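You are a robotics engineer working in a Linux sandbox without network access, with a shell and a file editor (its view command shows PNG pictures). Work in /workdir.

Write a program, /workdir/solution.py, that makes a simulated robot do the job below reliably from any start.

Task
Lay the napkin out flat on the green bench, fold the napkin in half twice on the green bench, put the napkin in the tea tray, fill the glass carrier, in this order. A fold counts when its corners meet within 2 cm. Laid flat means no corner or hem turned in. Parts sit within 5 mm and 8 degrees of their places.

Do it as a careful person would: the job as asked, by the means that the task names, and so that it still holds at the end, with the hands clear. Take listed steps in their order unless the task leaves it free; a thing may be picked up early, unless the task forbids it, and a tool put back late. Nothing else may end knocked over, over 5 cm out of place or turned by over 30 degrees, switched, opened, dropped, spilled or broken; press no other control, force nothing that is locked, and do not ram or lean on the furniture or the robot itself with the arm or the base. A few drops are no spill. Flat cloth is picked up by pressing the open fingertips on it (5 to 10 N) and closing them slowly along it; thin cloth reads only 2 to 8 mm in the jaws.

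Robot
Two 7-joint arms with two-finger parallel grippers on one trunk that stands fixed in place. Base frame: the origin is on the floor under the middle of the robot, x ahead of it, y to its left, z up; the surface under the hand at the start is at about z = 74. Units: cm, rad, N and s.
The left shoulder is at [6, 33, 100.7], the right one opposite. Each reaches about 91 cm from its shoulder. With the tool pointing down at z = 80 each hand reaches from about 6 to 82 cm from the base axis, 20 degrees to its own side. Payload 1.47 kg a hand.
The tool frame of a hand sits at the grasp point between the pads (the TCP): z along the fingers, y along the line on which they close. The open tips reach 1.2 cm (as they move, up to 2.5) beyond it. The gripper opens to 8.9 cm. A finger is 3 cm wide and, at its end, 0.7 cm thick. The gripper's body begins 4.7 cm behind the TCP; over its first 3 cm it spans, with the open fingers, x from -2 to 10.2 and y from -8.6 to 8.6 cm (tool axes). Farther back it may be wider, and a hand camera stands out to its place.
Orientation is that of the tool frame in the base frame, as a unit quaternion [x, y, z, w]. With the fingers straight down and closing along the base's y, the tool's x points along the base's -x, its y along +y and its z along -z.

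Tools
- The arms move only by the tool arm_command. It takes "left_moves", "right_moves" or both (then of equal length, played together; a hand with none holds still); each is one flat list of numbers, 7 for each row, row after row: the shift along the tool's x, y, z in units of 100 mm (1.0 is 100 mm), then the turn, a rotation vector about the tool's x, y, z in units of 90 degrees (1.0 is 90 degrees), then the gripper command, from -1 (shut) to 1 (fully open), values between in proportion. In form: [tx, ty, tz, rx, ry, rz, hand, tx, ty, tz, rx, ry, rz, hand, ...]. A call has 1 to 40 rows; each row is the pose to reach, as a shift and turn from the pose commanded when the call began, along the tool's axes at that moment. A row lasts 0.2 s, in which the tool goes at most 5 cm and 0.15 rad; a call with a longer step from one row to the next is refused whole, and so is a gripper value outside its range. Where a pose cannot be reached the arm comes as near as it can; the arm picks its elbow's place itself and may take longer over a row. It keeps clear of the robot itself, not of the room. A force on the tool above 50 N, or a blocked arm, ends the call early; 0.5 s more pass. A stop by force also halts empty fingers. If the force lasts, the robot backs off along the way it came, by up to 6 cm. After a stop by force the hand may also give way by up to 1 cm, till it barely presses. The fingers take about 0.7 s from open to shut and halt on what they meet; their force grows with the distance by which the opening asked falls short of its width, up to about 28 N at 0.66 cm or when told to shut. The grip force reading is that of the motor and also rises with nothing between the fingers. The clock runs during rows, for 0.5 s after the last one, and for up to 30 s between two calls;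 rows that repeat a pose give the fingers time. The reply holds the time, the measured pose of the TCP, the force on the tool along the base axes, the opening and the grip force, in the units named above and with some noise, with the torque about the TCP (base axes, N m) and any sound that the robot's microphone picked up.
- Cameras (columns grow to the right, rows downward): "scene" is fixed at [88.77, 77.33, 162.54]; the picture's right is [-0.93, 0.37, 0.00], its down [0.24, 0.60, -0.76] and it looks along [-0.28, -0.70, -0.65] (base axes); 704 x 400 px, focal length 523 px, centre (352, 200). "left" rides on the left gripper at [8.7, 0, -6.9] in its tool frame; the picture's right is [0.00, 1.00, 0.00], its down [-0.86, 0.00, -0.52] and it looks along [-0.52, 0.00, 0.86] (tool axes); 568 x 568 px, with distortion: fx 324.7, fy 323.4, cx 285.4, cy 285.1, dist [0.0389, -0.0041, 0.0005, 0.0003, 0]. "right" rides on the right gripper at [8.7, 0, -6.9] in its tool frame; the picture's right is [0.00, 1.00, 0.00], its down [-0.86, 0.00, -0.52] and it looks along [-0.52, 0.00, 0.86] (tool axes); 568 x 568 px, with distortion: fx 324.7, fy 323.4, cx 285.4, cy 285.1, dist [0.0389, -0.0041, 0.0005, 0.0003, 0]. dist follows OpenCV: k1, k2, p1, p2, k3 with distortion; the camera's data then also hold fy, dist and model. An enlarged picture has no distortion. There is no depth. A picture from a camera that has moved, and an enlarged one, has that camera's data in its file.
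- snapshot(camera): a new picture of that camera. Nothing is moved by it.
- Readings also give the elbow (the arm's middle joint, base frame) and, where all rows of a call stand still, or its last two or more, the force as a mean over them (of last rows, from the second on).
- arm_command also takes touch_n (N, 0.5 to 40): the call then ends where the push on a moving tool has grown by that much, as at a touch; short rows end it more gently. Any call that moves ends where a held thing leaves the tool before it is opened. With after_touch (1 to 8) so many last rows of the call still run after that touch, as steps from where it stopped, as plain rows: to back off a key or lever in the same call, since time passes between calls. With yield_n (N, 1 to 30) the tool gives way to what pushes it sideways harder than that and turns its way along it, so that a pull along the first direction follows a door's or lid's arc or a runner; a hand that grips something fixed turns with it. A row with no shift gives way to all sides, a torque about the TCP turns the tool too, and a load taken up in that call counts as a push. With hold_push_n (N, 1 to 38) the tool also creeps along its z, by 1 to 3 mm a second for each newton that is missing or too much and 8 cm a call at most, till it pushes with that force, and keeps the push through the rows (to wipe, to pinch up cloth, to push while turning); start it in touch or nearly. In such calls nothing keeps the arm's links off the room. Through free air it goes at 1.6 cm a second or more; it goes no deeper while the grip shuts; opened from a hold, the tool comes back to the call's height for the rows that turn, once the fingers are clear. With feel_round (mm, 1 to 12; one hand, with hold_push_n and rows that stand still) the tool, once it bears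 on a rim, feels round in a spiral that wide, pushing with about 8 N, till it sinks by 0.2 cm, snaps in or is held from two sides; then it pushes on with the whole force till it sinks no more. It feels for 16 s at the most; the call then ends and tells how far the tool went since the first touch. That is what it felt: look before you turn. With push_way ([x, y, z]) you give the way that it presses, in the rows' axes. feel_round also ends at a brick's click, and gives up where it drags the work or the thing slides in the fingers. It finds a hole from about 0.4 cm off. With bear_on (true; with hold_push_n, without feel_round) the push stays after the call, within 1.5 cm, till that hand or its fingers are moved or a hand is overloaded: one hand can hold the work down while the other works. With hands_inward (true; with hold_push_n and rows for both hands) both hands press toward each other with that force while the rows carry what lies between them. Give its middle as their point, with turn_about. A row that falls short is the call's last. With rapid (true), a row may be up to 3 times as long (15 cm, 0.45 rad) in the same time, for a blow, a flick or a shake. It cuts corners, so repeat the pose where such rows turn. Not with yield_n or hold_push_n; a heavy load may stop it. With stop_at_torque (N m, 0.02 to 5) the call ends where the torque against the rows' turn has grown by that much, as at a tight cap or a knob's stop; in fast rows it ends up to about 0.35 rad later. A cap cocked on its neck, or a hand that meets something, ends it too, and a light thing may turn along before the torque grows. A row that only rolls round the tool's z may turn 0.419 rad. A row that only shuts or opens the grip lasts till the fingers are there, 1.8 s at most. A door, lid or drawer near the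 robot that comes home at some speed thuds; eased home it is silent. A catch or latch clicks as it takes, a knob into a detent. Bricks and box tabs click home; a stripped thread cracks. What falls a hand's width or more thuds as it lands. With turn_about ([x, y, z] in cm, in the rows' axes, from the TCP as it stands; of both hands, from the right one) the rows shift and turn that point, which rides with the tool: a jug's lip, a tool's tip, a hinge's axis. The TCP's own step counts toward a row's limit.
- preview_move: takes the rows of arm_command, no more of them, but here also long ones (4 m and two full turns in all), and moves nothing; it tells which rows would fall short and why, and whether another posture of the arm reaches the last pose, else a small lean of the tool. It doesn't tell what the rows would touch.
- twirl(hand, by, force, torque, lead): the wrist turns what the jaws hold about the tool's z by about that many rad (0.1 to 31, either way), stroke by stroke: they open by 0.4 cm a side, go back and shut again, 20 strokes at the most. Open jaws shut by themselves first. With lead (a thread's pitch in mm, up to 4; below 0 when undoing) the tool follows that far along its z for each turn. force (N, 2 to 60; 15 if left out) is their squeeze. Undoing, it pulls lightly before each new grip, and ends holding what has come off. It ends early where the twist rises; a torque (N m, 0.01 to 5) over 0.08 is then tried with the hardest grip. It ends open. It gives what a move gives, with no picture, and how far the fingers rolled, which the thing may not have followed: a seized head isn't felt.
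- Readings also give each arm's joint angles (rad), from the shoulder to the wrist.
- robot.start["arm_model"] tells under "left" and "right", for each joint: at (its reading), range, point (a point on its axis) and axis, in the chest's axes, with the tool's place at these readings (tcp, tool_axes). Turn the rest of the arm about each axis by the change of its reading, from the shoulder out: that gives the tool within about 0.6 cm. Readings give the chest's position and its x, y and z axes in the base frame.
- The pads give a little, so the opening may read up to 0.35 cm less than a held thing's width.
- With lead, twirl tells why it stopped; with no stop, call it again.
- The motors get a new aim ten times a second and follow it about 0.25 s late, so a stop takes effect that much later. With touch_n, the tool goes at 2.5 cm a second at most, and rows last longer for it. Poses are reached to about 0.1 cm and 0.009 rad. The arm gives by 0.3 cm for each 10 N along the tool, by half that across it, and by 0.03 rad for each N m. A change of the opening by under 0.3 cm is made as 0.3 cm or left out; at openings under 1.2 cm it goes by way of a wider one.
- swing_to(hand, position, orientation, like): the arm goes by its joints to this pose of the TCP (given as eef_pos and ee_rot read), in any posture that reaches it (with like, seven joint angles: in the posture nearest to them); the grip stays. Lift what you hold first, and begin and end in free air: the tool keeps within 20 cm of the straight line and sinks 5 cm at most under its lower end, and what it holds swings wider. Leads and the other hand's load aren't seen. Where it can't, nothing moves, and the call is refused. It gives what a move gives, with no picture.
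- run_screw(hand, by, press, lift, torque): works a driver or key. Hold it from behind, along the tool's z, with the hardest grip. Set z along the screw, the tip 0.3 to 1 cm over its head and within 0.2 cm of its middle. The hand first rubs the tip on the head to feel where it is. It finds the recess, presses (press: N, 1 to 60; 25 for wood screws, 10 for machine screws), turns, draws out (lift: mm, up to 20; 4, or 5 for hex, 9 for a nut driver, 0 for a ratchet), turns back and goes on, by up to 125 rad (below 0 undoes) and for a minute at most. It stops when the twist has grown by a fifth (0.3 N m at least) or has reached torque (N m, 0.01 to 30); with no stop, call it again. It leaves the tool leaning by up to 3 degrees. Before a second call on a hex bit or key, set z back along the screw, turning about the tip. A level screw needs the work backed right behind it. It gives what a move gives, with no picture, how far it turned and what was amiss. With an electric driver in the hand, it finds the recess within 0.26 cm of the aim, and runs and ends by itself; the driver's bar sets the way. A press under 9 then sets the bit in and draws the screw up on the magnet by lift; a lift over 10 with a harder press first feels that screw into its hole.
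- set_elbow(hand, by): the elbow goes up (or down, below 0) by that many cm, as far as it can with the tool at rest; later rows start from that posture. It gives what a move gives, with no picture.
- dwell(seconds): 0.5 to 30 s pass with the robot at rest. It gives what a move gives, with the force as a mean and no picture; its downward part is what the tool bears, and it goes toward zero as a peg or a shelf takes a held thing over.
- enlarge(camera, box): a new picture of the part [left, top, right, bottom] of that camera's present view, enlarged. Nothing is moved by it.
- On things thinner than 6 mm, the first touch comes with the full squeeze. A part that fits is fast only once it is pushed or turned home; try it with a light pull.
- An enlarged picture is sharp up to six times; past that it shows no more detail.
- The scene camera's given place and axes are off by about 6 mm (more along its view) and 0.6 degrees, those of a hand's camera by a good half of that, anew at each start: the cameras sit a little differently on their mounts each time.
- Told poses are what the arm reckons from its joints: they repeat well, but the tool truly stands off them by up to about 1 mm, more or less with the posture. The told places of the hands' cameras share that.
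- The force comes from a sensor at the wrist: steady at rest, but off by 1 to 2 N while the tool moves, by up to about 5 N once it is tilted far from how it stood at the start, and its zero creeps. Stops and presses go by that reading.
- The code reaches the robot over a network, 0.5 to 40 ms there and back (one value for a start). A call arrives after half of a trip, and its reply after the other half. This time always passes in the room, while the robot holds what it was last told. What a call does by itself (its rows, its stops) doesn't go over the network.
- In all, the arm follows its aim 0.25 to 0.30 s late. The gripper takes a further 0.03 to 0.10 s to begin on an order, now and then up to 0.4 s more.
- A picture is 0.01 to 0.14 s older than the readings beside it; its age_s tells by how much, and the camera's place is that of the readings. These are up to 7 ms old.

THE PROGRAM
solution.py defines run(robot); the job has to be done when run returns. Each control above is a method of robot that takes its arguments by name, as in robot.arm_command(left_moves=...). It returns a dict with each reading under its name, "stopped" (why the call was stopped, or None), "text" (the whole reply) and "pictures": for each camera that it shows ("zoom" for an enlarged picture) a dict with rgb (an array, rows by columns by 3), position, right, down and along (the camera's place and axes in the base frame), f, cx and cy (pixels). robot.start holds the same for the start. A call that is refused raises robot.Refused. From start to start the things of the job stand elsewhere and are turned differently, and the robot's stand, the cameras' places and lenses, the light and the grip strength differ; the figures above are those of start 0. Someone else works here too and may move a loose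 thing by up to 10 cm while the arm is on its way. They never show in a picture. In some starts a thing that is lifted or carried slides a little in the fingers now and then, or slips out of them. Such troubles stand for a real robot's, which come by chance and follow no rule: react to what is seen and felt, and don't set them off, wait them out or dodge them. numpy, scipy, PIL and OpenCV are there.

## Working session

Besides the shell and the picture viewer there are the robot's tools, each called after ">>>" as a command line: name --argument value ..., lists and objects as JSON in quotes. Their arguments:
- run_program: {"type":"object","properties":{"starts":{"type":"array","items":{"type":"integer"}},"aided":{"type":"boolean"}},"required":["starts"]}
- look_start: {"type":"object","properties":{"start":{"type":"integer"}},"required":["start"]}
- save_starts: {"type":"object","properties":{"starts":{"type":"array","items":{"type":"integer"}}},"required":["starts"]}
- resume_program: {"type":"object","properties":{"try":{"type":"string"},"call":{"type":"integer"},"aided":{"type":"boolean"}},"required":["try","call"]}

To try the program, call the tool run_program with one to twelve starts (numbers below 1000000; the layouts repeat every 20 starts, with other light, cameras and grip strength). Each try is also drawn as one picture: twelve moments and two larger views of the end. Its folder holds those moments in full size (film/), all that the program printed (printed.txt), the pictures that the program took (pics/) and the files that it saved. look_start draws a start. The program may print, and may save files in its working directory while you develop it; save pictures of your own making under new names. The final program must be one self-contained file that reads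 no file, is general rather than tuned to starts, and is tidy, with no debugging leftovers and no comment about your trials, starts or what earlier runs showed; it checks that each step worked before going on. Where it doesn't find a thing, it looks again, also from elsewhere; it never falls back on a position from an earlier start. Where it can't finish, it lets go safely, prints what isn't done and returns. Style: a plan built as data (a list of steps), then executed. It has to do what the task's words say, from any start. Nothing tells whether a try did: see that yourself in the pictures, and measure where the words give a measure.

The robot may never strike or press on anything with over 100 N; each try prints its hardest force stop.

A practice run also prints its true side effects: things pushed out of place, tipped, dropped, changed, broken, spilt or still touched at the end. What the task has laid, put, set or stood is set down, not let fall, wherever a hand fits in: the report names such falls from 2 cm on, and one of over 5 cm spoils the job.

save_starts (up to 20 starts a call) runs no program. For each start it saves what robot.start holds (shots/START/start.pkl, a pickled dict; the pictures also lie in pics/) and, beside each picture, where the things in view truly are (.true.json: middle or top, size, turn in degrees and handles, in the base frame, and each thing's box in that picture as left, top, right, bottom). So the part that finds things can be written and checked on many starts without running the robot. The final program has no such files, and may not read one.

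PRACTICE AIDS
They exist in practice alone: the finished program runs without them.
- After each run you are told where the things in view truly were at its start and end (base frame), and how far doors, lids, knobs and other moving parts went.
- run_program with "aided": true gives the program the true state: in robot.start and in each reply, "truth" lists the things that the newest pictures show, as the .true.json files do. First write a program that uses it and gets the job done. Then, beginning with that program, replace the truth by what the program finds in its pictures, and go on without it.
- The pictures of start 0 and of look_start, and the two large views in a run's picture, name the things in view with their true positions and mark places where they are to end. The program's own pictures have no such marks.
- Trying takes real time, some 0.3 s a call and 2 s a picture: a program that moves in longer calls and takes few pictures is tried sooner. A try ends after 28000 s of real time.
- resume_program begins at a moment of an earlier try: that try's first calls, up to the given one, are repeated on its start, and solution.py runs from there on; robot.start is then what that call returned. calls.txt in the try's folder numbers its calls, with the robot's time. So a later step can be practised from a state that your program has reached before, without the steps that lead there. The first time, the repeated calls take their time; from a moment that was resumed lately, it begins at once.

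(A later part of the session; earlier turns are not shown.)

```bash
cd /workdir && cat parts/p1_geometry.py parts/p2_view.py parts/p3_cloth.py
```

```text
"""Lay a napkin flat, fold it twice, put it in the tea tray and fill the glass carrier.

Lengths are in cm and angles in degrees, all in the robot's base frame.
"""
import itertools
import math
from dataclasses import dataclass, replace
from functools import cached_property

import cv2
import numpy as np
from scipy import ndimage, optimize
from scipy.interpolate import RBFInterpolator
from scipy.spatial import cKDTree
from scipy.spatial.transform import Rotation

# ---------------------------------------------------------------- sizes
BENCH = 74.0                        # height of the bench top
NAPKIN = 33.5                       # side of the napkin
CHECK, STRIPE = 3.35, 0.92          # period of its checks, width of a stripe
TRAY_HALF, TRAY_BASE, TRAY_ROUND = 12.4, 12.0, 1.8      # half widths, corner radius
TRAY_RIM, TRAY_FLOOR = BENCH + 2.2, BENCH + 0.4
GLASS_RADIUS, GLASS_RIM = 2.7, BENCH + 8.0
RING_RADIUS, RING_OFFSET, RING_HEIGHT = 2.76, 5.2, BENCH + 4.55
WIRE, FLOOR_RADIUS, HANDLE_TOP = 0.16, 3.0, BENCH + 13.3

SHOULDER = {"left": np.array([6.0, 33.0, 100.7]), "right": np.array([6.0, -33.0, 100.7])}
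HANDS = tuple(SHOULDER)
SIDE = {"left": 1, "right": -1}
CLEAR = BENCH + 20.0                # a hand travels over everything at this height
OPEN = 8.9                          # widest opening of the jaws
CAMERA = np.array([8.7, 0.0, -6.9])  # place of a hand's camera in its tool frame


class Failure(Exception):
    """A step could not be done."""


class Moved(Failure):
    """Something is no longer where it was last seen."""


# ---------------------------------------------------------------- geometry
def unit(angle):
    """Unit vector(s) in the plane of the bench."""
    return np.stack([np.cos(np.radians(angle)), np.sin(np.radians(angle))], -1)


def heading(vector):
    return np.degrees(np.arctan2(vector[..., 1], vector[..., 0]))


def norm(vector):
    return np.linalg.norm(vector, axis=-1)


def wrap(angle, period=360.0):
    return (angle + period / 2) % period - period / 2


def turned(vector, angle):
    return norm(vector) * unit(heading(vector) + angle)


def between(start, goal, share):
    return start + share * (goal - start)


def at_height(xy, z):
    xy = np.asarray(xy, float)
    return np.concatenate([xy, np.broadcast_to(z, xy.shape[:-1])[..., None]], -1)


def crossing(point_a, way_a, point_b, way_b):
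    """Where two lines in the plane meet."""
    return point_a + way_a * np.linalg.solve(np.array([way_a, -way_b]).T, point_b - point_a)[0]


def square(centre, turn, half):
    """Corners of a square: near left, near right, far right, far left at turn 0."""
    return centre + half * math.sqrt(2) * unit(turn + np.array([135.0, 225.0, 315.0, 45.0]))


def square_distance(xy, centre, turn, half):
    """Signed distance of points from a square's outline, below 0 inside."""
    local = np.abs((xy - centre) @ unit(turn + np.array([0.0, 90.0])).T) - half
    return norm(np.maximum(local, 0)) + np.minimum(local.max(-1), 0)


# ---------------------------------------------------------------- pictures
class View:
    """A picture and its camera; mount is the camera's error (shift in cm, turn in degrees)."""

    def __init__(self, picture, mount=np.zeros(6)):
        self.picture = picture
        told = np.array([picture["right"], picture["down"], picture["along"]], float)
        self.place = np.array(picture["position"], float) + mount[:3] @ told
        self.axes = Rotation.from_rotvec(mount[3:], degrees=True).as_matrix() @ told

    def pixels(self, points):
        """Where points of the room show in the picture (column, row)."""
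        picture = self.picture
        local = (points - self.place) @ self.axes.T
        depth = np.maximum(local[..., 2], 0.1)
        x, y = local[..., 0] / depth, local[..., 1] / depth
        if picture.get("dist") is not None:
            k1, k2, p1, p2, k3 = picture["dist"]
            r2 = np.minimum(x * x + y * y, 3.0)
            gain = 1 + r2 * (k1 + r2 * (k2 + r2 * k3))
            x, y = (x * gain + 2 * p1 * x * y + p2 * (r2 + 2 * x * x),
                    y * gain + p1 * (r2 + 2 * y * y) + 2 * p2 * x * y)
        return np.stack([x * picture["f"] + picture["cx"],
                         y * picture.get("fy", picture["f"]) + picture["cy"]], -1)


class Map:
    """A view redrawn as seen from straight above, true to scale at one height."""

    def __init__(self, view, centre, half, z=BENCH, cell=0.1):
        self.view, self.z, self.cell = view, z, cell
        self.origin = np.asarray(centre, float) - half
        steps = np.arange(0, 2 * half, cell)
        self.grid = self.origin + np.stack(np.meshgrid(steps, steps), -1)
        pixels = view.pixels(at_height(self.grid, z)).astype(np.float32)
        rgb = view.picture["rgb"].astype(np.float32)
        self.seen = ((pixels > 1) & (pixels < np.array(rgb.shape[1::-1]) - 2)).all(-1)
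        rgb = cv2.remap(cv2.GaussianBlur(rgb, (0, 0), 0.6), pixels[..., 0], pixels[..., 1],
                        cv2.INTER_LINEAR, borderMode=cv2.BORDER_REPLICATE)
        self.rgb = rgb  # DBG
        logs = np.log(rgb + 4)
        red, blue = logs[..., 0] - logs[..., 1], logs[..., 2] - logs[..., 1]
        green = self.seen & (0.65 * red + 0.35 * blue < -0.04) & (blue < 0.12) & (rgb[..., 1] > 50)
        if green.mean() < 0.01:
            green = np.ones_like(green)
        # Colours are taken relative to the bench, which cancels the light and the colour cast.
        self.red, self.blue = red - np.median(red[green]), blue - np.median(blue[green])
        self.pale = 0.65 * self.red + 0.35 * self.blue      # the same in sun and in shade
        self.light = logs[..., 1] - np.median(logs[..., 1][green])

    def sample(self, image, xy):
        index = np.moveaxis((np.asarray(xy) - self.origin) / self.cell, -1, 0)[::-1]
        return ndimage.map_coordinates(image, index, np.float32, order=1, mode="nearest")

    def lifted(self, xy, z):
        """Where points at height z show in this map, and by what factor they are enlarged."""
        eye = self.view.place
        scale = (eye[2] - self.z) / (eye[2] - z)
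        return eye[:2] + (xy - eye[:2]) * scale, scale

    def blur(self, image, size):
        return cv2.GaussianBlur(image.astype(np.float32), (0, 0), size / self.cell)

    def distance(self, mask):
        """Distance of every cell from the mask."""
        return cv2.distanceTransform((~mask).astype(np.uint8), cv2.DIST_L2, 5) * self.cell

    def outline(self, mask):
        """The outer edge of a mask, anticlockwise, with a point every millimetre."""
        contours, _ = cv2.findContours(mask.astype(np.uint8), cv2.RETR_EXTERNAL,
                                       cv2.CHAIN_APPROX_NONE)
        contour = max(contours, key=cv2.contourArea)
        if cv2.contourArea(contour, oriented=True) < 0:
            contour = contour[::-1]
        points = ndimage.gaussian_filter1d(contour[:, 0] * self.cell, 1.2, axis=0, mode="wrap")
        points = np.vstack([points, points[:1]]) + self.origin
        length = np.r_[0, np.cumsum(norm(np.diff(points, axis=0)))]
        even = np.arange(0, length[-1], 0.1)
        return np.stack([np.interp(even, length, column) for column in points.T], -1)


def largest_patch(mask, weight):
    """The connected part of the mask that holds the most weight, with its holes filled."""
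    labels, count = ndimage.label(mask)
    if count == 0:
        return mask
    sums = ndimage.sum(weight, labels, np.arange(1, count + 1))
    return ndimage.binary_fill_holes(labels == 1 + np.argmax(sums))


# ---------------------------------------------------------------- the napkin in a picture
@dataclass(eq=False)
class Tip:
    """A place on the napkin's outline where a hand could pinch it."""
    xy: np.ndarray
    hems: tuple             # headings of the outline from there, the anticlockwise one first
    cramped: tuple = (0, 0)  # for each hem, how far the outline strays from it where a pinch would be
    match: float = 0.0      # how well the checks there fit a corner of the napkin
    stripes: tuple = (0, 0)  # for each hem of that corner, 1 if it carries a stripe
    missing: float = None   # at a spread napkin's corner, how far the cloth stays short of it

    @property
    def is_corner(self):
        return self.match > 0.78

    @property
    def doubt(self):
        """0 for a clean corner of the napkin, more for one that is rumpled or turned in."""
        return min(4.0, 15 * max(0.0, 0.93 - self.match)) + 2 * max(0.0, (self.missing or 0.0) - 0.5)

    @property
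    def opening(self):
        return (self.hems[1] - self.hems[0]) % 360

    @property
    def outward(self):
        return self.hems[0] + self.opening / 2 + 180


@dataclass
class Weave:
    """Tells where the points of a spread layer of the napkin lie."""
    fit: RBFInterpolator
    middle: np.ndarray
    rows: tuple             # how many stripes there are each way
    crossings: int          # how many of their crossings were found

    def at(self, points):
        """The places of points, given in cm along the stripes from the middle, ahead and to the left."""
        return self.fit(self.middle + np.reshape(points, (-1, 2))).reshape(np.shape(points))


class Cloth:
    """The napkin as one map shows it: its mask, outline and tips."""

    def __init__(self, chart, front=0.0):
        self.chart = chart
        warm = (chart.blur(chart.pale, 0.08) > 0.065) & (chart.blur(chart.red - chart.blue, 0.08) > 0.04)
        red = chart.blur(chart.red, 0.15)
        dots = (red > 0.34) & (red - chart.blur(red, 1.0) > 0.08) & (chart.light > -1.2) & chart.seen
        mask = warm & (chart.light > -1.1) & chart.seen & (chart.grid[..., 0] > front)
        mask = ndimage.binary_opening(mask & (chart.distance(dots) < 4.0), iterations=2)
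        self.mask = largest_patch(mask, dots)
        self.area = self.mask.sum() * chart.cell ** 2
        self.found = self.area > 25 and dots[self.mask].mean() > 0.02
        if self.found:
            self.centre = chart.grid[self.mask].mean(0)
            self.outline = chart.outline(self.mask)
            fingers = (chart.light < -0.9) & (chart.blur(chart.blue - chart.red, 0.2) < 0.25)
            hidden = np.pad(~chart.seen[1:-1, 1:-1], 1, constant_values=True)
            hidden |= ndimage.binary_opening(fingers & ~self.mask, iterations=round(0.6 / chart.cell))
            self.whole = chart.distance(hidden)[self.mask].min() > 0.4

    def tips(self):
        """The pointed places of the outline."""
        line = self.outline
        ahead, behind = np.roll(line, -16, 0) - line, np.roll(line, 16, 0) - line
        angle = (heading(behind) - heading(ahead)) % 360
        sharpest = angle == ndimage.minimum_filter1d(angle, 21, mode="wrap")
        return [self.tip(index) for index in np.flatnonzero(sharpest & (angle < 140))]

    def edges(self):
        """Places all along the outline."""
        return [self.plain_tip(index) for index in range(0, len(self.outline), 30)]

    def corners(self):
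        """Where the hems of a spread-out napkin meet or would meet, anticlockwise from near left."""
        line, tips, corners = self.outline, self.tips(), []
        box = cv2.boxPoints(cv2.minAreaRect(line.astype(np.float32)))
        for way in sorted(heading(box - box.mean(0)), key=lambda way: (way - 90) % 360):
            index = (line @ unit(way)).argmax()
            arms = [line[(index + side * np.arange(45, 125)) % len(line)] for side in (1, -1)]
            ways = np.array([arm[40:].mean(0) - arm[:40].mean(0) for arm in arms])
            point = crossing(arms[0].mean(0), ways[0], arms[1].mean(0), ways[1])
            tip = min(tips, key=lambda tip: norm(tip.xy - point) - 2 * tip.match, default=None)
            missing = max(0.0, (point - line[index]) @ unit(way))
            if tip is None or (not tip.is_corner and missing > 1.0) or norm(tip.xy - point) > 3:
                tip = self.plain_tip(norm(line - point).argmin())
            if tip.match < 0.85 and missing < 1.6:
                tip = replace(tip, xy=point, cramped=(0, 0))
            hems = tip.hems if tip.match > 0.9 else tuple(heading(ways))
            corners.append(replace(tip, hems=hems, missing=missing))
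        return corners

    @cached_property
    def weave(self):
        """The checks of the top layer, followed outward from the middle; None if they are not regular."""
        red = self.chart.blur(self.chart.red, 0.3)
        peaks = self.mask & (red == ndimage.maximum_filter(red, round(2.2 / self.chart.cell))) & (red > 0.3)
        dots = cKDTree(self.chart.grid[peaks])
        if dots.n < 16:
            return None
        steps = CHECK * np.mgrid[-6:7, -6:7].reshape(2, -1).T
        places = dots.data[dots.query(self.centre)[1]] + steps @ unit(self.frame(0)[1] + np.array([0, 90]))
        for ring in (1, 2, 3, 4, 5, 6, 6, 6):
            gap, index = dots.query(places)
            near = (gap < 1.1) & (np.abs(steps).max(1) < (ring + 0.5) * CHECK)
            if near.sum() < 7:
                return None
            fit = RBFInterpolator(steps[near], dots.data[index[near]], smoothing=5)
            places = fit(steps)
        low, high = steps[near].min(0), steps[near].max(0)
        middles = square((low + high) / 2, 0, (CHECK - STRIPE) / 2)     # one of two opposite hems is striped
        return Weave(fit, middles[norm(fit(middles) - self.centre).argmin()],
                     tuple(np.rint((high - low) / CHECK + 1)), near.sum())

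    def frame(self, way):
        """The middle, the turn (near to way) and the two sizes of the napkin, taken as a rectangle."""
        turn = way + wrap(cv2.minAreaRect(self.outline.astype(np.float32))[2] - way, 90)
        axes = unit(turn + np.array([0, 90]))
        low, high = np.percentile(self.outline @ axes.T, (9, 91), axis=0)
        return (low + high) / 2 @ axes, turn, high - low

    def middle_of_side(self, way):
        """The middle of that side of the napkin which faces a way."""
        middle, turn, size = self.frame(way)
        axes = unit(turn + np.array([0, 90]))
        local = (self.outline - middle) @ axes.T
        ends = local[np.abs(local[:, 0] - size[0] / 2 + 4.5) < 2, 1]
        aside = (np.median(ends[ends > 0]) + np.median(ends[ends < 0])) / 2
        return middle + (np.median(local[(local[:, 0] > 0) & (np.abs(local[:, 1] - aside) < 4), 0]), aside) @ axes

    def stray(self):
        """How far corners and hems lie from where the weave of a spread-out napkin puts them."""
        weave = self.weave if self.area > 0.95 * NAPKIN ** 2 else None
        if weave is None or weave.rows != (10, 10) or weave.crossings < 95:
            return np.inf
        corners = square(0, 0, NAPKIN / 2)
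        stray = cKDTree(self.outline).query(weave.at(np.linspace(corners, np.roll(corners, 1, 0), 30)))[0]
        trace("   weave", weave.crossings, "area", self.area / NAPKIN ** 2, "corners", stray[0], "hems", stray[3:-3].max(0))  # DBG
        return stray.max()

    def plain_tip(self, index):
        """The tip at an outline point, with the ways that the outline takes from there."""
        line = self.outline
        arms = [line[(index + way * np.arange(4, 64)) % len(line)] - line[index] for way in (1, -1)]
        hems = [heading(arm[20:40].mean(0) - arm[:15].mean(0)) for arm in arms]
        return Tip(line[index], tuple(hems), tuple(np.abs(arm @ unit(hem + 90)).mean()
                                                    for arm, hem in zip(arms, hems)))

    def tip(self, index):
        """Fit the checks beside an outline point to each kind of corner that the napkin has."""
        line = self.outline
        arms = [line[(index + way * np.arange(4, 24)) % len(line)] for way in (1, -1)]
        ways = np.array([arm[10:].mean(0) - arm[:10].mean(0) for arm in arms])
        ways /= norm(ways)[:, None]
        tip = self.plain_tip(index)
        if not 45 < (heading(ways[1]) - heading(ways[0])) % 360 < 130:
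            return tip
        point = crossing(arms[0].mean(0), ways[0], arms[1].mean(0), ways[1])
        if norm(point - tip.xy) < 0.6:
            tip.xy = point
        steps = np.arange(0.2, 3.9, 0.2)
        u, v = (axis.ravel() for axis in np.meshgrid(steps, steps))
        u, v = u[u + v < 6.0], v[u + v < 6.0]
        sides = [np.array([scale * unit(heading(way) + turn) for scale in (0.78, 0.9, 1.0, 1.08)
                           for turn in (-8, 0, 8)]) for way in ways]
        points = (tip.xy + u[:, None] * sides[0][:, None, None]
                  + v[:, None] * sides[1][None, :, None]).reshape(-1, len(u), 2)
        tone = np.interp(self.chart.sample(self.chart.red, points), (0.15, 0.31, 0.6), (0, 1, 2))
        tone -= tone.mean(1, keepdims=True)
        for first, second in itertools.product((0, 1), repeat=2):
            pattern = stripe_share(u, first) + stripe_share(v, second)
            pattern -= pattern.mean()
            match = (tone @ pattern / (norm(tone) * norm(pattern) + 1e-9)).max()
            if match > tip.match:
                tip.match, tip.stripes = match, (second, first)
        return tip


def stripe_share(distance, hem_is_striped):
    """1 on a stripe and 0 between stripes, at a distance from a hem."""
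    middle = STRIPE / 2 if hem_is_striped else CHECK - STRIPE / 2
    return np.clip((STRIPE / 2 - np.abs(wrap(distance - middle, CHECK))) / 0.3 + 0.5, 0, 1)
```

```bash
cd /workdir && cat parts/p4_things.py parts/p6_bench.py parts/pb_plan.py
```

```text
# ---------------------------------------------------------------- tray, glasses and carrier in a picture
def edge_points(chart, mask, beside):
    """Points on the edge of a mask, only where it borders on the mask `beside`."""
    edge = mask & ~ndimage.binary_erosion(mask) | ~mask & ndimage.binary_dilation(mask)
    return chart.grid[edge & (chart.distance(beside) < 0.35) & (chart.distance(~chart.seen) > 0.5)]


def bare_bench(chart):
    return ((chart.blur(chart.pale, 0.1) < 0.05) & (chart.blur(chart.blue, 0.1) < 0.12)
            & (chart.light > -0.9) & chart.seen)


def fit_outline(distance, points, guesses):
    """The pose (x, y, turn) that puts most points on an outline, and which points these are."""
    guess = min(guesses, key=lambda pose: np.minimum(np.abs(distance(pose, points[::5])), 1).sum())
    for slack in (0.4, 0.08):
        guess = optimize.least_squares(distance, guess, args=(points,), loss="cauchy",
                                       f_scale=slack, x_scale=(1, 1, 8), max_nfev=30).x
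    return np.array([*guess[:2], wrap(guess[2], 90)]), np.abs(distance(guess, points)) < 0.2


def find_tray(view, near, half=40.0):
    """The tray's pose (x, y, turn), or None."""
    def blue_patch(chart):
        mask = (chart.blur(chart.blue - chart.red, 0.1) > 0.36) & chart.seen
        mask = ndimage.binary_opening(mask, iterations=2)
        return largest_patch(mask, mask)

    def distance(pose, points):
        foot, scale = chart.lifted(pose[:2], BENCH)
        rim = square_distance(points, pose[:2], pose[2], TRAY_HALF - TRAY_ROUND)
        base = square_distance(points, foot, pose[2], (TRAY_BASE - TRAY_ROUND) * scale)
        return np.minimum(rim, base) - TRAY_ROUND

    chart = Map(view, near, half, TRAY_RIM, cell=0.25)
    mask = blue_patch(chart)
    if mask.sum() * chart.cell ** 2 < 150:
        return None
    chart = Map(view, chart.grid[mask].mean(0), 24, TRAY_RIM)
    mask = blue_patch(chart)
    points = edge_points(chart, mask, bare_bench(chart))
    if len(points) < 900:
        return None
    centre, _, turn = cv2.minAreaRect(chart.grid[mask].astype(np.float32))
    pose, fitting = fit_outline(distance, points, [np.array([*centre, turn])])
    return pose if fitting.mean() > 0.6 else None


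def find_glasses(view, near, half=25.0):
    """The places of the glasses that stand on the bench, the clearest first."""
    chart = Map(view, near, half, GLASS_RIM)
    pale = chart.blur(chart.pale, 0.1)
    solid = ((chart.blur(pale, 0.15) > 0.082) | (chart.blur(chart.blue, 0.15) > 0.15)
             | (chart.light < -0.9) | ~chart.seen)
    clear = chart.distance(solid) > 0.35
    radius = norm(np.stack(np.mgrid[-34:35, -34:35], -1)) * chart.cell - GLASS_RADIUS
    inside, outside = ((np.abs(radius - side) < 0.2).astype(np.float32) for side in (-0.25, 0.25))
    response = cv2.filter2D(np.clip(pale, -0.03, 0.05), -1,
                            inside / inside.sum() - outside / outside.sum())
    peaks = (response == ndimage.maximum_filter(response, 21)) & (response > 0.005)
    shifts = np.stack(np.mgrid[-6:7, -6:7], -1).reshape(-1, 2)
    found = []
    for centre in chart.grid[peaks & (chart.blur(solid, 1.3) < 0.4)]:
        ways = unit(np.arange(0, 360, 5))
        ways = ways[chart.sample(clear, centre + (GLASS_RADIUS + 0.3) * ways) > 0.5]
        if len(ways) < 36:
            continue
        for step in (0.07, 0.015):      # the mouth is paler than the bench round it
            centres = centre + step * shifts
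            inner, outer = (chart.sample(pale, centres[:, None] + (GLASS_RADIUS + side) * ways)
                            for side in (-0.15, 0.15))
            contrast = np.tanh((inner - outer) / 0.03).mean(1)
            centre = centres[contrast.argmax()]
        if contrast.max() > 0.38:
            found.append((contrast.max(), centre))
        find_glasses.scores.append((contrast.max(), centre))  # DBG
    glasses = []
    for _, centre in sorted(found, key=lambda entry: -entry[0]):
        if all(norm(centre - other) > 1.8 * GLASS_RADIUS for other in glasses):
            glasses.append(centre)
    return glasses
find_glasses.scores = []  # DBG


def ring_places(carrier):
    return carrier[:2] + RING_OFFSET * unit(carrier[2] + np.array([45.0, 135.0, 225.0, 315.0]))


def find_carrier(view, near, half=25.0):
    """The carrier's pose (x, y, turn), or None."""
    def steel_in(chart, least):
        tint = chart.blur(chart.red - chart.blue, 0.15)
        return ((chart.blur(chart.pale, 0.05) > least) & (np.abs(tint) < 0.15)
                & (chart.light > -1.0) & chart.seen)

    def distance(pose, points):
        places = ring_places(pose)
        rings, scale = chart.lifted(places, RING_HEIGHT)
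        to_rings = np.abs(norm(points[:, None] - rings) - RING_RADIUS * scale) - WIRE * scale
        to_floors = norm(points[:, None] - places) - FLOOR_RADIUS
        return np.minimum(to_rings, to_floors).min(1)

    chart = Map(view, near, half, cell=0.2)
    steel = steel_in(chart, 0.08) & (chart.blur(chart.red, 0.5) < 0.175)
    lump = chart.blur(steel, 3.5) - chart.blur(~bare_bench(chart) & chart.seen, 9.0)
    if lump.max() < 0.2:
        return None
    centre = chart.grid[np.unravel_index(lump.argmax(), lump.shape)]
    chart = Map(view, centre, 15, BENCH + 0.2, cell=0.08)
    points = edge_points(chart, steel_in(chart, 0.06), bare_bench(chart))
    points = points[norm(points - centre) < 11.5]
    if len(points) < 400:
        return None
    guesses = [np.array([*(centre + shift), turn]) for turn in range(0, 90, 10)
               for shift in itertools.product(np.arange(-3, 3.1, 0.75), repeat=2)]
    pose, fitting = fit_outline(distance, points, guesses)
    mouths, scale = chart.lifted(ring_places(pose), GLASS_RIM)
    on_glass = norm(points[:, None] - mouths).min(1) < (GLASS_RADIUS + 0.4) * scale
    find_carrier.last = (chart, points, fitting.mean(), fitting[fitting | ~on_glass].mean())  # DBG
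    return pose if fitting.mean() > 0.42 and fitting[fitting | ~on_glass].mean() > 0.7 else None


def borne_out(poses):
    """Sightings of a thing, with None for those that differ from the newest; None if that stands alone."""
    newest = next((pose for pose in reversed(poses) if pose is not None), None)
    poses = [pose if pose is not None and norm(pose[:2] - newest[:2]) < 2.5 else None for pose in poses]
    return poses if sum(pose is not None for pose in poses) > 1 else None


def landmarks(view, tray, carrier):
    """Points of the tray, the carrier and the glasses that a view shows."""
    points = [at_height(glass, GLASS_RIM) for glass in find_glasses(view, view.place[:2], 35)]
    if carrier is not None:
        points += list(at_height(ring_places(carrier), (BENCH + RING_HEIGHT) / 2))
    if tray is not None:
        points += list(at_height(square(tray[:2], tray[2], TRAY_HALF), TRAY_RIM))
    return np.reshape(points, (-1, 3))


def calibrate(sightings):
    """The errors of both hand cameras that make sightings (hand, view, landmarks) agree."""
    points = np.vstack([marks for _, _, marks in sightings])
    same = ((norm(points[:, None] - points) < 2.8) & (points[:, None, 2] == points[:, 2])).astype(float)
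    same /= same.sum(1, keepdims=True)

    def disagreement(errors):
        mounts = dict(zip(HANDS, errors.reshape(2, 6)))
        places = []
        for hand, view, marks in sightings:
            true = View(view.picture, mounts[hand])
            rays = (marks - view.place) @ view.axes.T @ true.axes
            places.append(true.place + rays * (marks[:, 2:] - true.place[2]) / rays[:, 2:])
        places = np.vstack(places)[:, :2]
        return np.r_[(places - same @ places).ravel() / 0.06, errors / 0.4]

    errors = optimize.least_squares(disagreement, np.zeros(12), loss="soft_l1", f_scale=1.5).x
    calibrate.rms = 0.06 * np.sqrt(np.mean(disagreement(errors)[:-12] ** 2))  # DBG
    return dict(zip(HANDS, errors.reshape(2, 6)))


# ---------------------------------------------------------------- what stands where
class Bench:
    """Finds the things on the bench and remembers where they were last seen."""

    def __init__(self, arms):
        self.arms = arms
        self.napkin = self.tray = self.carrier = None
        self.glasses = []           # those that stand on the bench
        self.filled = set()         # the rings of the carrier that hold one
        self.front = 0.0            # x of the bench's front edge
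        self.strays = []            # where the last view seemed to show a thing out of place
        self.known = False          # whether all this is up to date

    def posts(self, without=None):
        """Everything that a hand must keep clear of, as upright cylinders."""
        posts = [(*glass, GLASS_RADIUS, GLASS_RIM) for glass in self.glasses if glass is not without]
        posts += [(*ring, FLOOR_RADIUS, RING_HEIGHT + WIRE) for ring in ring_places(self.carrier)]
        posts += [(*ring_places(self.carrier)[ring], GLASS_RADIUS, GLASS_RIM + SEAT) for ring in self.filled]
        posts.append((*self.carrier[:2], 1.5, HANDLE_TOP - 0.3))
        corners = square(self.tray[:2], self.tray[2], TRAY_HALF - 0.4)
        for a, b in zip(corners, np.roll(corners, 1, 0)):
            posts += [(*point, 0.55, TRAY_RIM) for point in np.linspace(a, b, 26)[1:-1]]
        return np.array(posts)

    def surface(self, xy):
        """The height of what lies under a place."""
        return TRAY_FLOOR if square_distance(xy, self.tray[:2], self.tray[2], TRAY_HALF) < 0 else BENCH

    def view_pose(self, hand, centre, height, yaw):
        """The pose, if any, that has the camera this high over a place and the fingers beside it."""
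        for tilt in (16, 22, 10, 4):
            pose = Pose(0, 0, 0, yaw, *(-tilt * unit(yaw)))
            eye = at_height(centre + 0.01 * height * (tilt - 16) * unit(yaw), BENCH + height)
            pose = Pose(*(eye - pose.axes @ CAMERA), yaw, *pose.lean)
            if within_reach(hand, pose):
                return pose
        return None

    def view(self, hand, centre, height, yaws):
        """Look down on a place, from the first of the yaws that the arm reaches, else from nearer."""
        arms, other = self.arms, HANDS[hand == "left"]
        if not arms.holds(other) and norm(arms.pose(other).xy - centre) < 28:
            arms.park(other)
        for back, yaw in itertools.product(range(0, 30, 3), yaws):
            pose = self.view_pose(hand, centre - back * unit(bearing(hand, centre)), height, yaw)
            if pose is None or arms.holds(other) and gap_between({hand: pose, other: arms.pose(other)}) < 6:
                continue
            if arms.travel({hand: pose.but(grip=0.0) if arms.holds(hand) else pose}):
                return arms.look(hand)
        raise Failure("no view of the bench could be reached")

    def handy_yaws(self, hand, yaws=(90, 180, 270)):
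        return sorted(yaws, key=lambda yaw: abs(yaw - self.arms.pose(hand).yaw))

    def survey(self):
        """Find everything from several sides, and from that the errors of the hands' cameras."""
        scene = View(self.arms.robot.start["pictures"]["scene"])
        middle = np.array([50.0, -15.0])
        cloth = Cloth(Map(scene, middle, 45, BENCH + 2, cell=0.25))
        self.napkin = cloth.centre if cloth.found else middle
        tray, carrier = find_tray(scene, middle, 70), find_carrier(scene, middle, 45)
        tray = self.napkin - (0, 30) if tray is None else tray[:2]
        carrier = self.napkin + (0, 30) if carrier is None else carrier[:2]
        trace("scene", self.napkin, tray, carrier)  # DBG
        self.arms.aside["right"] = tray[1] - 4
        beside = np.array([(self.front_in(scene, self.napkin) + carrier[0]) / 2, carrier[1]])
        tour = [("left", beside, 36, 45), ("left", carrier, 24, 150), ("left", beside, 36, 260)]
        turns = self.handy_yaws("right", (70, 270))
        tour += [("right", tray, 42, turns[0]), ("right", (tray + self.napkin) / 2, 30, 180),
                 ("right", self.napkin + (0, 6), 45, turns[1])]
        search = [("left", np.array([x, y]), 45, 180) for x, y in ((33, 15), (33, 0), (58, 20), (58, 0))]
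        search += [("right", np.array([x, y]), 45, 180) for x, y in ((45, -55), (58, -35), (45, -15))]
        views = []
        for count, (hand, centre, height, yaw) in enumerate(tour + search, 1):
            views.append((hand, self.view(hand, centre, height, [yaw, 180])))
            if count >= len(tour) and self.take_stock(views):
                self.known = True
                return
        raise Failure("the tray, the carrier or the glasses were not found")

    def take_stock(self, views):
        """Calibrate the cameras on these views and note what they show. True if nothing is missing."""
        trays, carriers = ([find(view, view.place[:2], 35) for _, view in views] for find in (find_tray, find_carrier))
        trays, carriers = borne_out(trays), borne_out(carriers)
        if trays is None or carriers is None:
            return False
        self.arms.mounts = calibrate([(hand, view, landmarks(view, tray, carrier))
                                      for (hand, view), tray, carrier in zip(views, trays, carriers)])
        views = [View(view.picture, self.arms.mounts[hand]) for hand, view in views]
        trays, carriers = ([pose for view, rough in zip(views, roughs) if rough is not None
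                            and (pose := find(view, rough[:2], 25)) is not None]
                           for find, roughs in ((find_tray, trays), (find_carrier, carriers)))
        if not trays or not carriers:
            return False
        self.tray = trays[0]
        self.note_carrier(carriers[0])
        seen = np.reshape([glass for view in views for glass in find_glasses(view, view.place[:2], 35)
                           if norm(glass - ring_places(self.carrier)).min() > 4.5], (-1, 2))
        self.glasses = []
        for glass in seen:
            same = seen[norm(seen - glass) < 1]
            if len(same) > 1 and all(norm(glass - known) > 4 for known in self.glasses):
                self.glasses.append(same.mean(0))
        self.front = min(self.front_in(view, view.place[:2]) for view in views)
        trace("stock", self.arms.mounts, "rms %.3f" % calibrate.rms, self.tray, self.carrier, self.glasses, self.front)  # DBG
        return len(self.glasses) + len(self.filled) >= 4

    def front_in(self, view, near):
        """The least x at which a view shows the green bench."""
        chart = Map(view, near, 40, cell=0.5)
        green = ndimage.binary_opening(bare_bench(chart), iterations=2)
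        return chart.grid[largest_patch(green, green)][:, 0].min(initial=near[0])

    def note_carrier(self, pose):
        """Note the carrier's pose, with its rings numbered as before. Returns whether it has stayed put."""
        old = pose if self.carrier is None else self.carrier
        self.carrier = np.array([*pose[:2], old[2] + wrap(pose[2] - old[2], 90)])
        return norm(ring_places(self.carrier) - ring_places(old)).max() < 2

    def shows_stray(self, view):
        """Follow the tray in a view. Returns whether it seems to show a glass or the carrier in a new place."""
        near = view.place[:2]
        tray, carrier = find_tray(view, near), find_carrier(view, near, 35)
        if tray is not None and norm(tray[:2] - self.tray[:2]) > 0.6:
            trace("   tray now", tray, self.tray)  # DBG
            self.tray = tray
        known, before = np.vstack([*self.glasses, ring_places(self.carrier)]), self.strays
        # Seen aslant, the foot of a glass can pass for its mouth.
        self.strays = [glass for glass in find_glasses(view, near, 35)
                       if 1.5 + 0.2 * norm(glass - near) < norm(glass - known).min() < 12]
        if carrier is not None and 1.5 < norm(carrier[:2] - self.carrier[:2]) < 15:
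            self.strays.append(carrier[:2])
        if self.strays: trace("   strays", self.strays, near)  # DBG
        if any(norm(place - other) < 1.5 for place in self.strays for other in before):
            raise Moved("a glass or the carrier has been moved")
        return bool(self.strays)

    def see_napkin(self, hand="right", whole=True, height=45.0, z=BENCH + 0.2):
        """The napkin as seen from above, whole if it can be."""
        best = None
        for attempt, shift in enumerate([(0, 0), (0, 0), (8, 0), (-8, 0), (0, -20), (0, 20)]):
            order = np.roll(self.handy_yaws(hand), -attempt)
            view = self.view(hand, self.napkin + shift, height + 3 * min(attempt, 2), order)
            if self.shows_stray(view) and attempt == 0:
                continue
            cloth = Cloth(Map(view, view.place[:2], 40, z, cell=0.2))
            if cloth.found:
                self.napkin = (cloth.outline.min(0) + cloth.outline.max(0)) / 2
                cloth = Cloth(Map(view, self.napkin, 28, z), self.front + 1.5)
                trace_cloth(cloth)  # DBG
                if cloth.found and (cloth.whole or not whole):
                    return cloth
                if cloth.found and best is not None:
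                    return max(best, cloth, key=lambda seen: seen.area)
                best = cloth if cloth.found else None
        raise Failure("the napkin was not found")

    def see_both_ways(self, height=42.0, z=BENCH + 0.2):
        """The napkin from above with the hand turned two opposite ways, so that the camera's errors cancel."""
        views = [self.view("right", self.napkin, height, [yaw]) for yaw in self.handy_yaws("right", (90, 270))]
        cloths = [Cloth(Map(view, self.napkin, 26, z), self.front + 1.5) for view in views]
        if not all(cloth.found for cloth in cloths):
            raise Failure("the napkin is no longer where it lay")
        for cloth in cloths: trace_cloth(cloth, "both")  # DBG
        return cloths

    def free_spot(self):
        """The centre and turn at which the flat napkin has most room and is well in reach."""
        posts = self.posts()
        nearest = max(32.0, self.front + 3.0) + NAPKIN / 2
        margins = posts[:, 2] + 0.8 * (posts[:, 3] > TRAY_RIM)

        def merit(spot):
            room = (square_distance(posts[:, :2], spot[:2], spot[2], NAPKIN / 2) - margins).min()
            return min(room, 2 + 0.2 * (room - 2)) - 0.1 * (spot[0] - nearest) - 0.04 * abs(spot[2])

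        spots = itertools.product(nearest + np.arange(0, 4, 1.5),
                                  np.arange(self.tray[1] + 24, self.tray[1] + 48, 0.25), range(-10, 11, 2))
        spot = max(map(np.array, spots), key=merit)
        return spot[:2], spot[2]


# ---------------------------------------------------------------- the plan
@dataclass
class Step:
    """A part of the job. Its check returns what is amiss, if anything."""
    name: str
    act: object
    check: object = None
    back_to: str = None     # the step to begin again with when it goes wrong; by default itself
    tries: int = 3


def make_plan(spreader, folder, loader):
    room = "make room for the napkin"
    return [Step(room, loader.make_room),
            Step("lay the napkin out flat", spreader.lay_flat, None, room),
            Step("fold the napkin in half", folder.fold_once, folder.check_strip, room, EXP["tries"]),
            Step("fold the napkin in half again", folder.fold_again, folder.check_square, room, EXP["tries"]),
            Step("put the napkin in the tray", folder.put_in_tray, folder.check_in_tray, room, EXP["tries"]),
            *(Step(f"stand glass {number} in the carrier", loader.load_glass) for number in (1, 2, 3, 4))]


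def execute(plan, bench, let_go):
    """Do the steps in order, going back where one fails. Returns what is not done."""
    names, amiss, index = [step.name for step in plan], {}, 0
    while index < len(plan):
        step = plan[index]
        try:
            if not bench.known:
                bench.survey()
            step.act()
            amiss[step.name], stuck = step.check and step.check(), False
        except (Failure, bench.arms.robot.Refused) as failure:
            amiss[step.name], stuck = str(failure), True
            let_go()
            bench.known &= not isinstance(failure, Moved)
        print(f"{step.name}: {amiss[step.name] or 'done'}")
        trace("STEP", step.name, ":", amiss[step.name])  # DBG
        step.tries -= bool(amiss[step.name])
        if DBG["t"] > EXP["until"] and index < 5: step.tries = 0  # DBG
        if amiss[step.name] and step.tries > 0:
            index = names.index(step.back_to or step.name)
        elif stuck:
            break
        else:
            index += 1
    return [name for name in names[:index] if amiss[name]] + names[index:]


def run(robot):
    arms = Arms(robot)
    bench = Bench(arms)
    spreader, folder, loader = Spreader(arms, bench), Folder(arms, bench), Loader(arms, bench)

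    def let_go():
        loader.give_up()
        spreader.fingers.give_up()

    undone = execute(make_plan(spreader, folder, loader), bench, let_go)
    for hand in HANDS:
        arms.park(hand)
    print("Not done: " + "; ".join(undone) if undone else "The job is done.")
```

```bash
cd /workdir && cat parts/p8_napkin.py
```

```text
# ---------------------------------------------------------------- laying the napkin out
BACK = 0.7          # a hand lands this far inward, so that the cloth outside its fingers is not turned under


@dataclass
class Lay:
    """A way to lay the napkin down: the holds, the heading of the drag and the hands' yaws in it."""
    holds: dict
    cost: float
    by_hem: bool = False    # whether the holds are the two ends of one hem
    way: float = None
    yaws: dict = None


def are_neighbours(a, b):
    """Whether two tips look like the two ends of one hem."""
    return (a.missing is not None and b.missing is not None
            or a.is_corner and b.is_corner and sum(a.stripes + b.stripes) % 2 == 1
            and 20 < norm(a.xy - b.xy) < NAPKIN + 2.5)


def shared_hem(tip, other):
    """Which hem of a corner leads to its neighbour: by the stripes, or else by the way that it points."""
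    if tip.missing is None and sum(tip.stripes) == 1:
        return tip.stripes.index(sum(other.stripes) // 2)
    return min((0, 1), key=lambda side: abs(wrap(heading(other.xy - tip.xy) - tip.hems[side])))


class Spreader:
    """Lifts the napkin by the best corners in sight and drags it down onto the bench, till it lies flat."""

    def __init__(self, arms, bench):
        self.arms, self.bench, self.fingers = arms, bench, Fingers(arms, bench)
        self.held = {}              # the holds that hands still have
        self.failed = []            # where a pinch came to nothing
        self.used = []              # where the hands let go after the last lay by a hem
        self.repeats = 0            # how often in a row that hem was used
        self.flings = 0             # how often the napkin was laid down since it was last let go
        self.centre, self.turn = None, 0.0

    def lay_flat(self):
        self.held, smoothed, strokes = {}, False, 0
        for attempt in range(60):
            free = "left" if "right" in self.held else "right"
            cloth = self.bench.see_napkin(free, whole=not self.held)
            self.centre, self.turn = self.bench.free_spot()
            if smoothed and cloth.stray() < (0.9 if attempt < 14 else 1.1):
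                strokes += 1
                if strokes > 2 or not self.unshear(cloth):
                    return
                continue
            if DBG["t"] > EXP["until"]: break  # DBG
            smoothed = not smoothed and not self.held and cloth.area > 0.88 * NAPKIN ** 2
            if smoothed:
                self.square_up(cloth)
                continue
            lay = self.choose(cloth)
            if self.held and self.flings < 2 and not (lay and lay.by_hem):
                self.lay_by_one()
            elif lay and self.flings < 7 and all(lay.holds.get(hand) is self.held[hand] for hand in self.held):
                self.take_and_lay(lay)
            elif self.held:
                self.let_go(self.held)
            else:
                raise Failure("no part of the napkin is in reach")
        raise Failure("the napkin did not come to lie flat")

    def let_go(self, hands, pull=0.0):
        self.fingers.iron({hand: self.held.pop(hand) for hand in list(hands)}, pull)
        self.flings *= bool(self.held)

    def note_holds(self):
        self.held = {hand: hold.carried_to(self.arms.pose(hand))
                     for hand, hold in self.fingers.still_held(self.held).items()}

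    def take_and_lay(self, lay):
        new = {hand: hold for hand, hold in lay.holds.items() if hand not in self.held}
        self.repeats = self.repeats + 1 if self.is_used(lay.holds) else 1
        reached = self.fingers.approach(new)
        aimed = {hand: self.fingers.aim(hand, hold) if reached else None for hand, hold in new.items()}
        if None not in aimed.values():
            self.held.update(self.fingers.pinch(aimed))
        self.note_holds()
        self.failed += [hold.pose.xy for hand, hold in new.items() if hand not in self.held
                        and (aimed[hand] is None or None not in aimed.values())]
        if len(self.held) == len(lay.holds):
            self.failed, self.used = [], []
            if len(lay.holds) == 1 or not self.lay_by_two(replace(lay, holds=self.held)) and self.held:
                self.lay_by_one()
            self.bench.napkin = self.centre

    def square_up(self, cloth):
        """Press on the corners, two at a time, and draw them out to those of a square."""
        tips = cloth.corners()
        corners = np.array([tip.xy for tip in tips])
        centre = corners.mean(0)
        turn = wrap(heading(corners - centre) - (135, 225, 315, 45)).mean()
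        ahead = np.clip((self.centre - centre) @ unit(turn), -5, 5)
        goals = square(centre + ahead * unit(turn), turn, NAPKIN / 2 + 0.3)
        inward = square(0, turn, -1) * [[1.1 if tip.missing < 0.9 else 2.4] for tip in tips]
        for ends, way in [((0, 1), turn + 180), ((3, 2), turn)][::-1 if ahead > 0 else 1]:
            self.fingers.stroke({hand: (corners[end] + inward[end], goals[end] + inward[end] + 0.2 * unit(way))
                                 for hand, end in zip(HANDS, ends)})
            corners, ahead = corners + ahead * unit(turn), 0.0

    def unshear(self, cloth):
        """Draw out the shorter diagonal of a napkin that lies askew, as it would fold askew. False if it doesn't."""
        corners = cloth.weave.at(square(0, 0, NAPKIN / 2))
        skew = norm(corners[0] - corners[2]) - norm(corners[1] - corners[3])
        trace("   skew", skew)  # DBG
        if abs(skew) < EXP["skew"]:
            return False
        ways = unit(heading(corners - corners.mean(0)))
        starts = corners - 4.5 * ways
        self.fingers.stroke({hand: (starts[end], starts[end] + (abs(skew) / 4 + 0.6) * ways[end])
                             for hand, end in zip(HANDS, (3, 1) if skew > 0 else (0, 2))}, 6)
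        return True

    def is_used(self, holds):
        return all(any(norm(hold.tip.xy - place) < 9 for place in self.used) for hold in holds.values())

    def pairs(self, cloth):
        """Pairs of tips to lift the napkin by, each with a price; a tip and None for one hand."""
        own = [hold.tip for hold in self.held.values()]
        tips = own + [tip for tip in cloth.tips() if all(norm(tip.xy - other.xy) > 9 for other in own)]
        if cloth.area > 0.72 * NAPKIN ** 2:
            corners = [next((tip for tip in own if norm(tip.xy - corner.xy) < 7), corner)
                       for corner in cloth.corners()]
            for a, b in zip(corners, np.roll(corners, 1)):
                alike = a.is_corner and b.is_corner and sum(a.stripes + b.stripes) % 2 == 0
                doubts = [-1.0 if 0.7 < (tip.missing or 0.0) < 1.6 else tip.doubt for tip in (a, b)]
                if are_neighbours(a, b):
                    yield sum(doubts) + 2 * alike + max(0.0, 32 - norm(a.xy - b.xy)) / 2, a, b
        for a, b in itertools.product([tip for tip in tips if tip.is_corner or tip in own], tips + cloth.edges()):
            apart = norm(a.xy - b.xy)
            if are_neighbours(a, b):
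                yield 2 + a.doubt + b.doubt + max(0.0, 32 - apart) / 3, a, b
            elif 25 < apart < 48:
                yield 16 + a.doubt + b.doubt / 2 + max(0.0, 36 - apart) / 3 + b.opening / 30, a, b
        for tip in [] if own else tips + cloth.edges():
            yield 30 + (tip.doubt if tip.is_corner else 20 - norm(tip.xy - cloth.centre) / 3), tip, None

    def choose(self, cloth):
        """The cheapest lay that the arms can do, or None."""
        best = Lay({}, np.inf)
        for price, a, b in sorted(self.pairs(cloth), key=lambda pair: pair[0]):
            for ends in ((a, b), (b, a)):
                tips = {hand: tip for hand, tip in zip(HANDS, ends) if tip is not None}
                kept = {hand: hold for hand, hold in self.held.items() if tips[hand] is hold.tip}
                cost = price + 4 * ("right" not in tips) + 5 * (len(kept) < len(self.held))
                if b is not None:
                    swing = abs(wrap(heading(ends[0].xy - ends[1].xy) - 90))
                    cost += swing / 60 if swing < 150 else np.inf
                if cost >= best.cost:
                    continue
                options = [[kept[hand]] if hand in kept else self.fingers.options(hand, tip)
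                           for hand, tip in tips.items()]
                lays = [self.priced(dict(zip(tips, holds)), cost, cloth) for holds in itertools.product(*options)]
                for lay in sorted(lays, key=lambda lay: lay.cost):
                    if lay.cost < best.cost and (b is None or self.path(lay)):
                        best = lay
        if best.holds: trace("holds", best.cost, best.way, "hem" if best.by_hem else "any", {h: (k.tip.xy, round(k.tip.match, 2), k.tip.stripes, k.pose.numbers[3:6].round(), round(k.way)) for h, k in best.holds.items()}, best.yaws)  # DBG
        return best if best.holds else None

    def priced(self, holds, cost, cloth):
        """The lay that goes with some holds. Jaws that close across the hem would crease all of it."""
        cost += sum(hold.cost + sum(3 for place in self.failed if norm(hold.pose.xy - place) < 2)
                    for hold in holds.values())
        # If a hem did not get the napkin open, it may be a fold that only looks like one.
        cost += (1.5 if cloth.area > 0.93 * NAPKIN ** 2 else 5.0) * self.repeats * self.is_used(holds)
        if len(holds) == 1:
            return Lay(holds, cost)
        left, right = (holds[hand].tip for hand in HANDS)
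        across, by_hem = 90 + wrap(heading(left.xy - right.xy) - 90), are_neighbours(left, right)
        inward = (cloth.centre - left.xy) @ unit(across - 90) > 0
        if by_hem and shared_hem(left, right) != shared_hem(right, left):
            inward = shared_hem(left, right) == 0
        way, yaws = self.turn + 180 * inward, {}
        for hand, tip, other, side in zip(HANDS, (left, right), (right, left), (1, -1)):
            turn = self.turn + 90 - across
            if by_hem:      # the corner's own hem turns into the line between the hands
                turn += wrap(heading(other.xy - tip.xy) - tip.hems[shared_hem(tip, other)])
            wanted = holds[hand].pose.yaw + turn
            limits = bearing(hand, self.centre + 13 * side * unit(self.turn + 90)) + np.array([42, 318])
            yaws[hand] = float(np.clip(wanted, *limits))
            cost += (abs(wanted - yaws[hand]) + abs(wrap(yaws[hand] - self.turn, 180))) / 30 + abs(turn) / 300
        return Lay(holds, cost, by_hem, way, yaws)

    def path(self, lay, span=None):
        """The stops that lift the napkin by two holds and those that lay it down; None if there is no way."""
        holds, way, line = lay.holds, lay.way, self.turn + 90
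        shut = {hand: hold.with_jaws(hold.pose, 0.0) for hand, hold in holds.items()}
        left, right = (shut[hand].tip[:2] for hand in HANDS)
        span = span or float(np.clip(norm(left - right) - 1.0, 20.0, 28.0))
        outside = np.array([turned(holds[hand].tip.xy - shut[hand].tip[:2], lay.yaws[hand] - shut[hand].yaw)
                            for hand in HANDS]) * lay.by_hem
        ahead, aside = np.clip(outside @ unit(way), 1.5, 4.0), -outside.mean(0) @ unit(line)
        length = 30.0 - ahead.mean() if lay.by_hem else 30.0
        offsets = {hand: side * span / 2 * unit(line) + (ahead.mean() - gap) * unit(way)
                   for hand, side, gap in zip(HANDS, (1, -1), ahead)}

        def poses(middle, height, turn=0.0, yaws=lay.yaws):
            return {hand: tips_pose(hand, middle + turned(offset, turn), height, yaws[hand])
                    for hand, offset in offsets.items()}

        for shift in sorted(np.arange(-3, 5, 0.5), key=abs):
            end = self.centre + (NAPKIN / 2 - ahead.mean()) * unit(way) + (aside - shift) * unit(line)
            landing = {hand: self.landing(hand, holds[hand], end + offsets[hand], lay.yaws[hand]) for hand in holds}
            if None not in landing.values():
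                break
        else:
            return None
        run = next((run for run in range(40, 26, -1) if (end - run * unit(way))[0] > 24 and all(
            within_reach(*entry) for entry in poses(end - run * unit(way), length + 3).items())), None)
        if run is None:
            return None
        rise = [{hand: leant_to_reach(hand, pose.over(12)) for hand, pose in shut.items()}]
        for share in (0.33, 0.66, 1):
            rise.append(poses(between((left + right) / 2, self.centre + aside * unit(line), share),
                              min(length + 5, between(18, 1.6 * length, share)),
                              (1 - share) * wrap(heading(left - right) - line),
                              {hand: between(shut[hand].yaw, lay.yaws[hand], share) for hand in holds}))
        # The hanging napkin is swung outward and drawn back fast, so that its lower hem lands trailing.
        swing = ((run, length + 3, max(2, round((run - 14) / 8.5))), (run - 11, length + 2, 1),
                 (0.6 * run - 1, length - 9, 1), (0.2 * run + 5, 12, 1))
        down = [{**poses(end - rest * unit(way), height), "rows": rows, "step": 14.8}
                for rest, height, rows in swing]
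        landed = {hand: pose.over(0.6).but(xy=pose.xy - BACK * holds[hand].outward(pose))
                  for hand, pose in landing.items()}
        down += [{**{hand: pose.over(4) for hand, pose in landing.items()}, "step": 2.5}, {**landed, "step": 1.2}]
        opened = {hand: hold.pose for hand, hold in holds.items()}
        coming = [{**opened, hand: leant_to_reach(hand, opened[hand].over(height))}
                  for hand in HANDS for height in (6, 18) if holds[HANDS[hand == "left"]] in self.held.values()
                  and hand not in self.held]
        if min(gap_between(stop) for stop in [opened, shut, *coming, *rise, down[0], landed]) < 2.0:
            return None
        self.run = run  # DBG
        return rise, down

    def landing(self, hand, hold, xy, yaw):
        """The pose, if any, in which a shut hand can press its pleat on the bench at xy and open."""
        opened = hold.with_jaws(Pose(*xy, 0, yaw, grip=0.0), hold.pose.grip + SPREAD)
        room = self.fingers.pressing(hand, opened.xy, yaw, opened.grip)
        fits = room and abs(room.pose.yaw - yaw) < 1 and self.bench.surface(xy) == BENCH
        return hold.with_jaws(room.pose, 0.0) if fits else None

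    def lay_by_two(self, lay):
        """Let the napkin hang from both hands, draw it taut and drag it down. False if that went wrong."""
        arms, line = self.arms, unit(self.turn + 90)
        path = self.path(lay)
        done = path is not None and not arms.move(*path[0]) and all(map(arms.holds, HANDS))
        if done:
            arms.move({hand: arms.pose(hand).but(xy=arms.pose(hand).xy + 7 * side * line)
                       for hand, side in zip(HANDS, (1, -1))}, step=1.0, touch_n=2.5)
            taut = (arms.pose("left").tip - arms.pose("right").tip)[:2] @ line
            trace("   taut", taut, "run", self.run, [arms.width(h) for h in HANDS])  # DBG
            trace_truth("   hung")  # DBG
            rise, down = self.path(lay, float(np.clip(taut - 0.8, 20.0, 31.0))) or path
            done = not arms.move(rise[-1], *down, fast=True) and all(map(arms.holds, HANDS))
            trace_truth("   laid %s" % [arms.pose(h).tip[:2].round(1) for h in HANDS])  # DBG
        self.note_holds()
        if done and lay.by_hem:
            self.used = [hold.tip.xy for hold in self.held.values()]
            self.let_go(HANDS, BACK + 0.8)
        elif done:
            best = max(HANDS, key=lambda hand: self.held[hand].tip.match)
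            self.flings += 2
            self.let_go([hand for hand in HANDS if hand != best or not self.held[best].tip.is_corner])
        elif len(self.held) == 2:
            self.fingers.give_up()
            self.held = {}
        return done

    def lay_by_one(self):
        """Let the napkin hang from one hand and drag it down slantwise, for the other hand to take."""
        (hand, hold), = self.held.items()
        arms, side = self.arms, SIDE[hand]
        other, length = HANDS[hand == "left"], 43.5
        way = self.turn + 180 - side * (28 if hand == "right" else 12)
        end = self.centre + 13.5 * unit(self.turn + 180) + side * (11 if hand == "right" else 6) * unit(self.turn + 90)
        yaw = hold.pose.yaw + wrap(way - hold.tip.outward + (0, 70, -70)[self.flings % 3])
        yaw = np.clip(yaw, *(bearing(hand, end) + np.array([50, 310])))
        self.flings += 1
        run = next((run for run in range(54, 30, -1)
                    if within_reach(hand, tips_pose(hand, end - run * unit(way), length + 1.5, yaw))), 30)
        arms.park(other)
        start = arms.pose(hand)
        stopped = arms.move({hand: leant_to_reach(hand, start.but(z=start.z + 12))},
                            {hand: tips_pose(hand, self.centre, length + 4, yaw)}, step=7.0, fast=True)
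        down = [{hand: tips_pose(hand, end - rest * unit(way), height, yaw), "step": step} for rest, height, step
                in ((run, length + 1.5, 11), (run / 2 + 2, length / 2 + 3, 11), (6, 6, 11), (0, 4, 2.5))]
        stopped = stopped or arms.move(*down, fast=True)
        trace_truth("   kite %s run %d" % (self.flings, run))  # DBG
        self.note_holds()
        if stopped:
            self.fingers.give_up()
            self.held = {}
```

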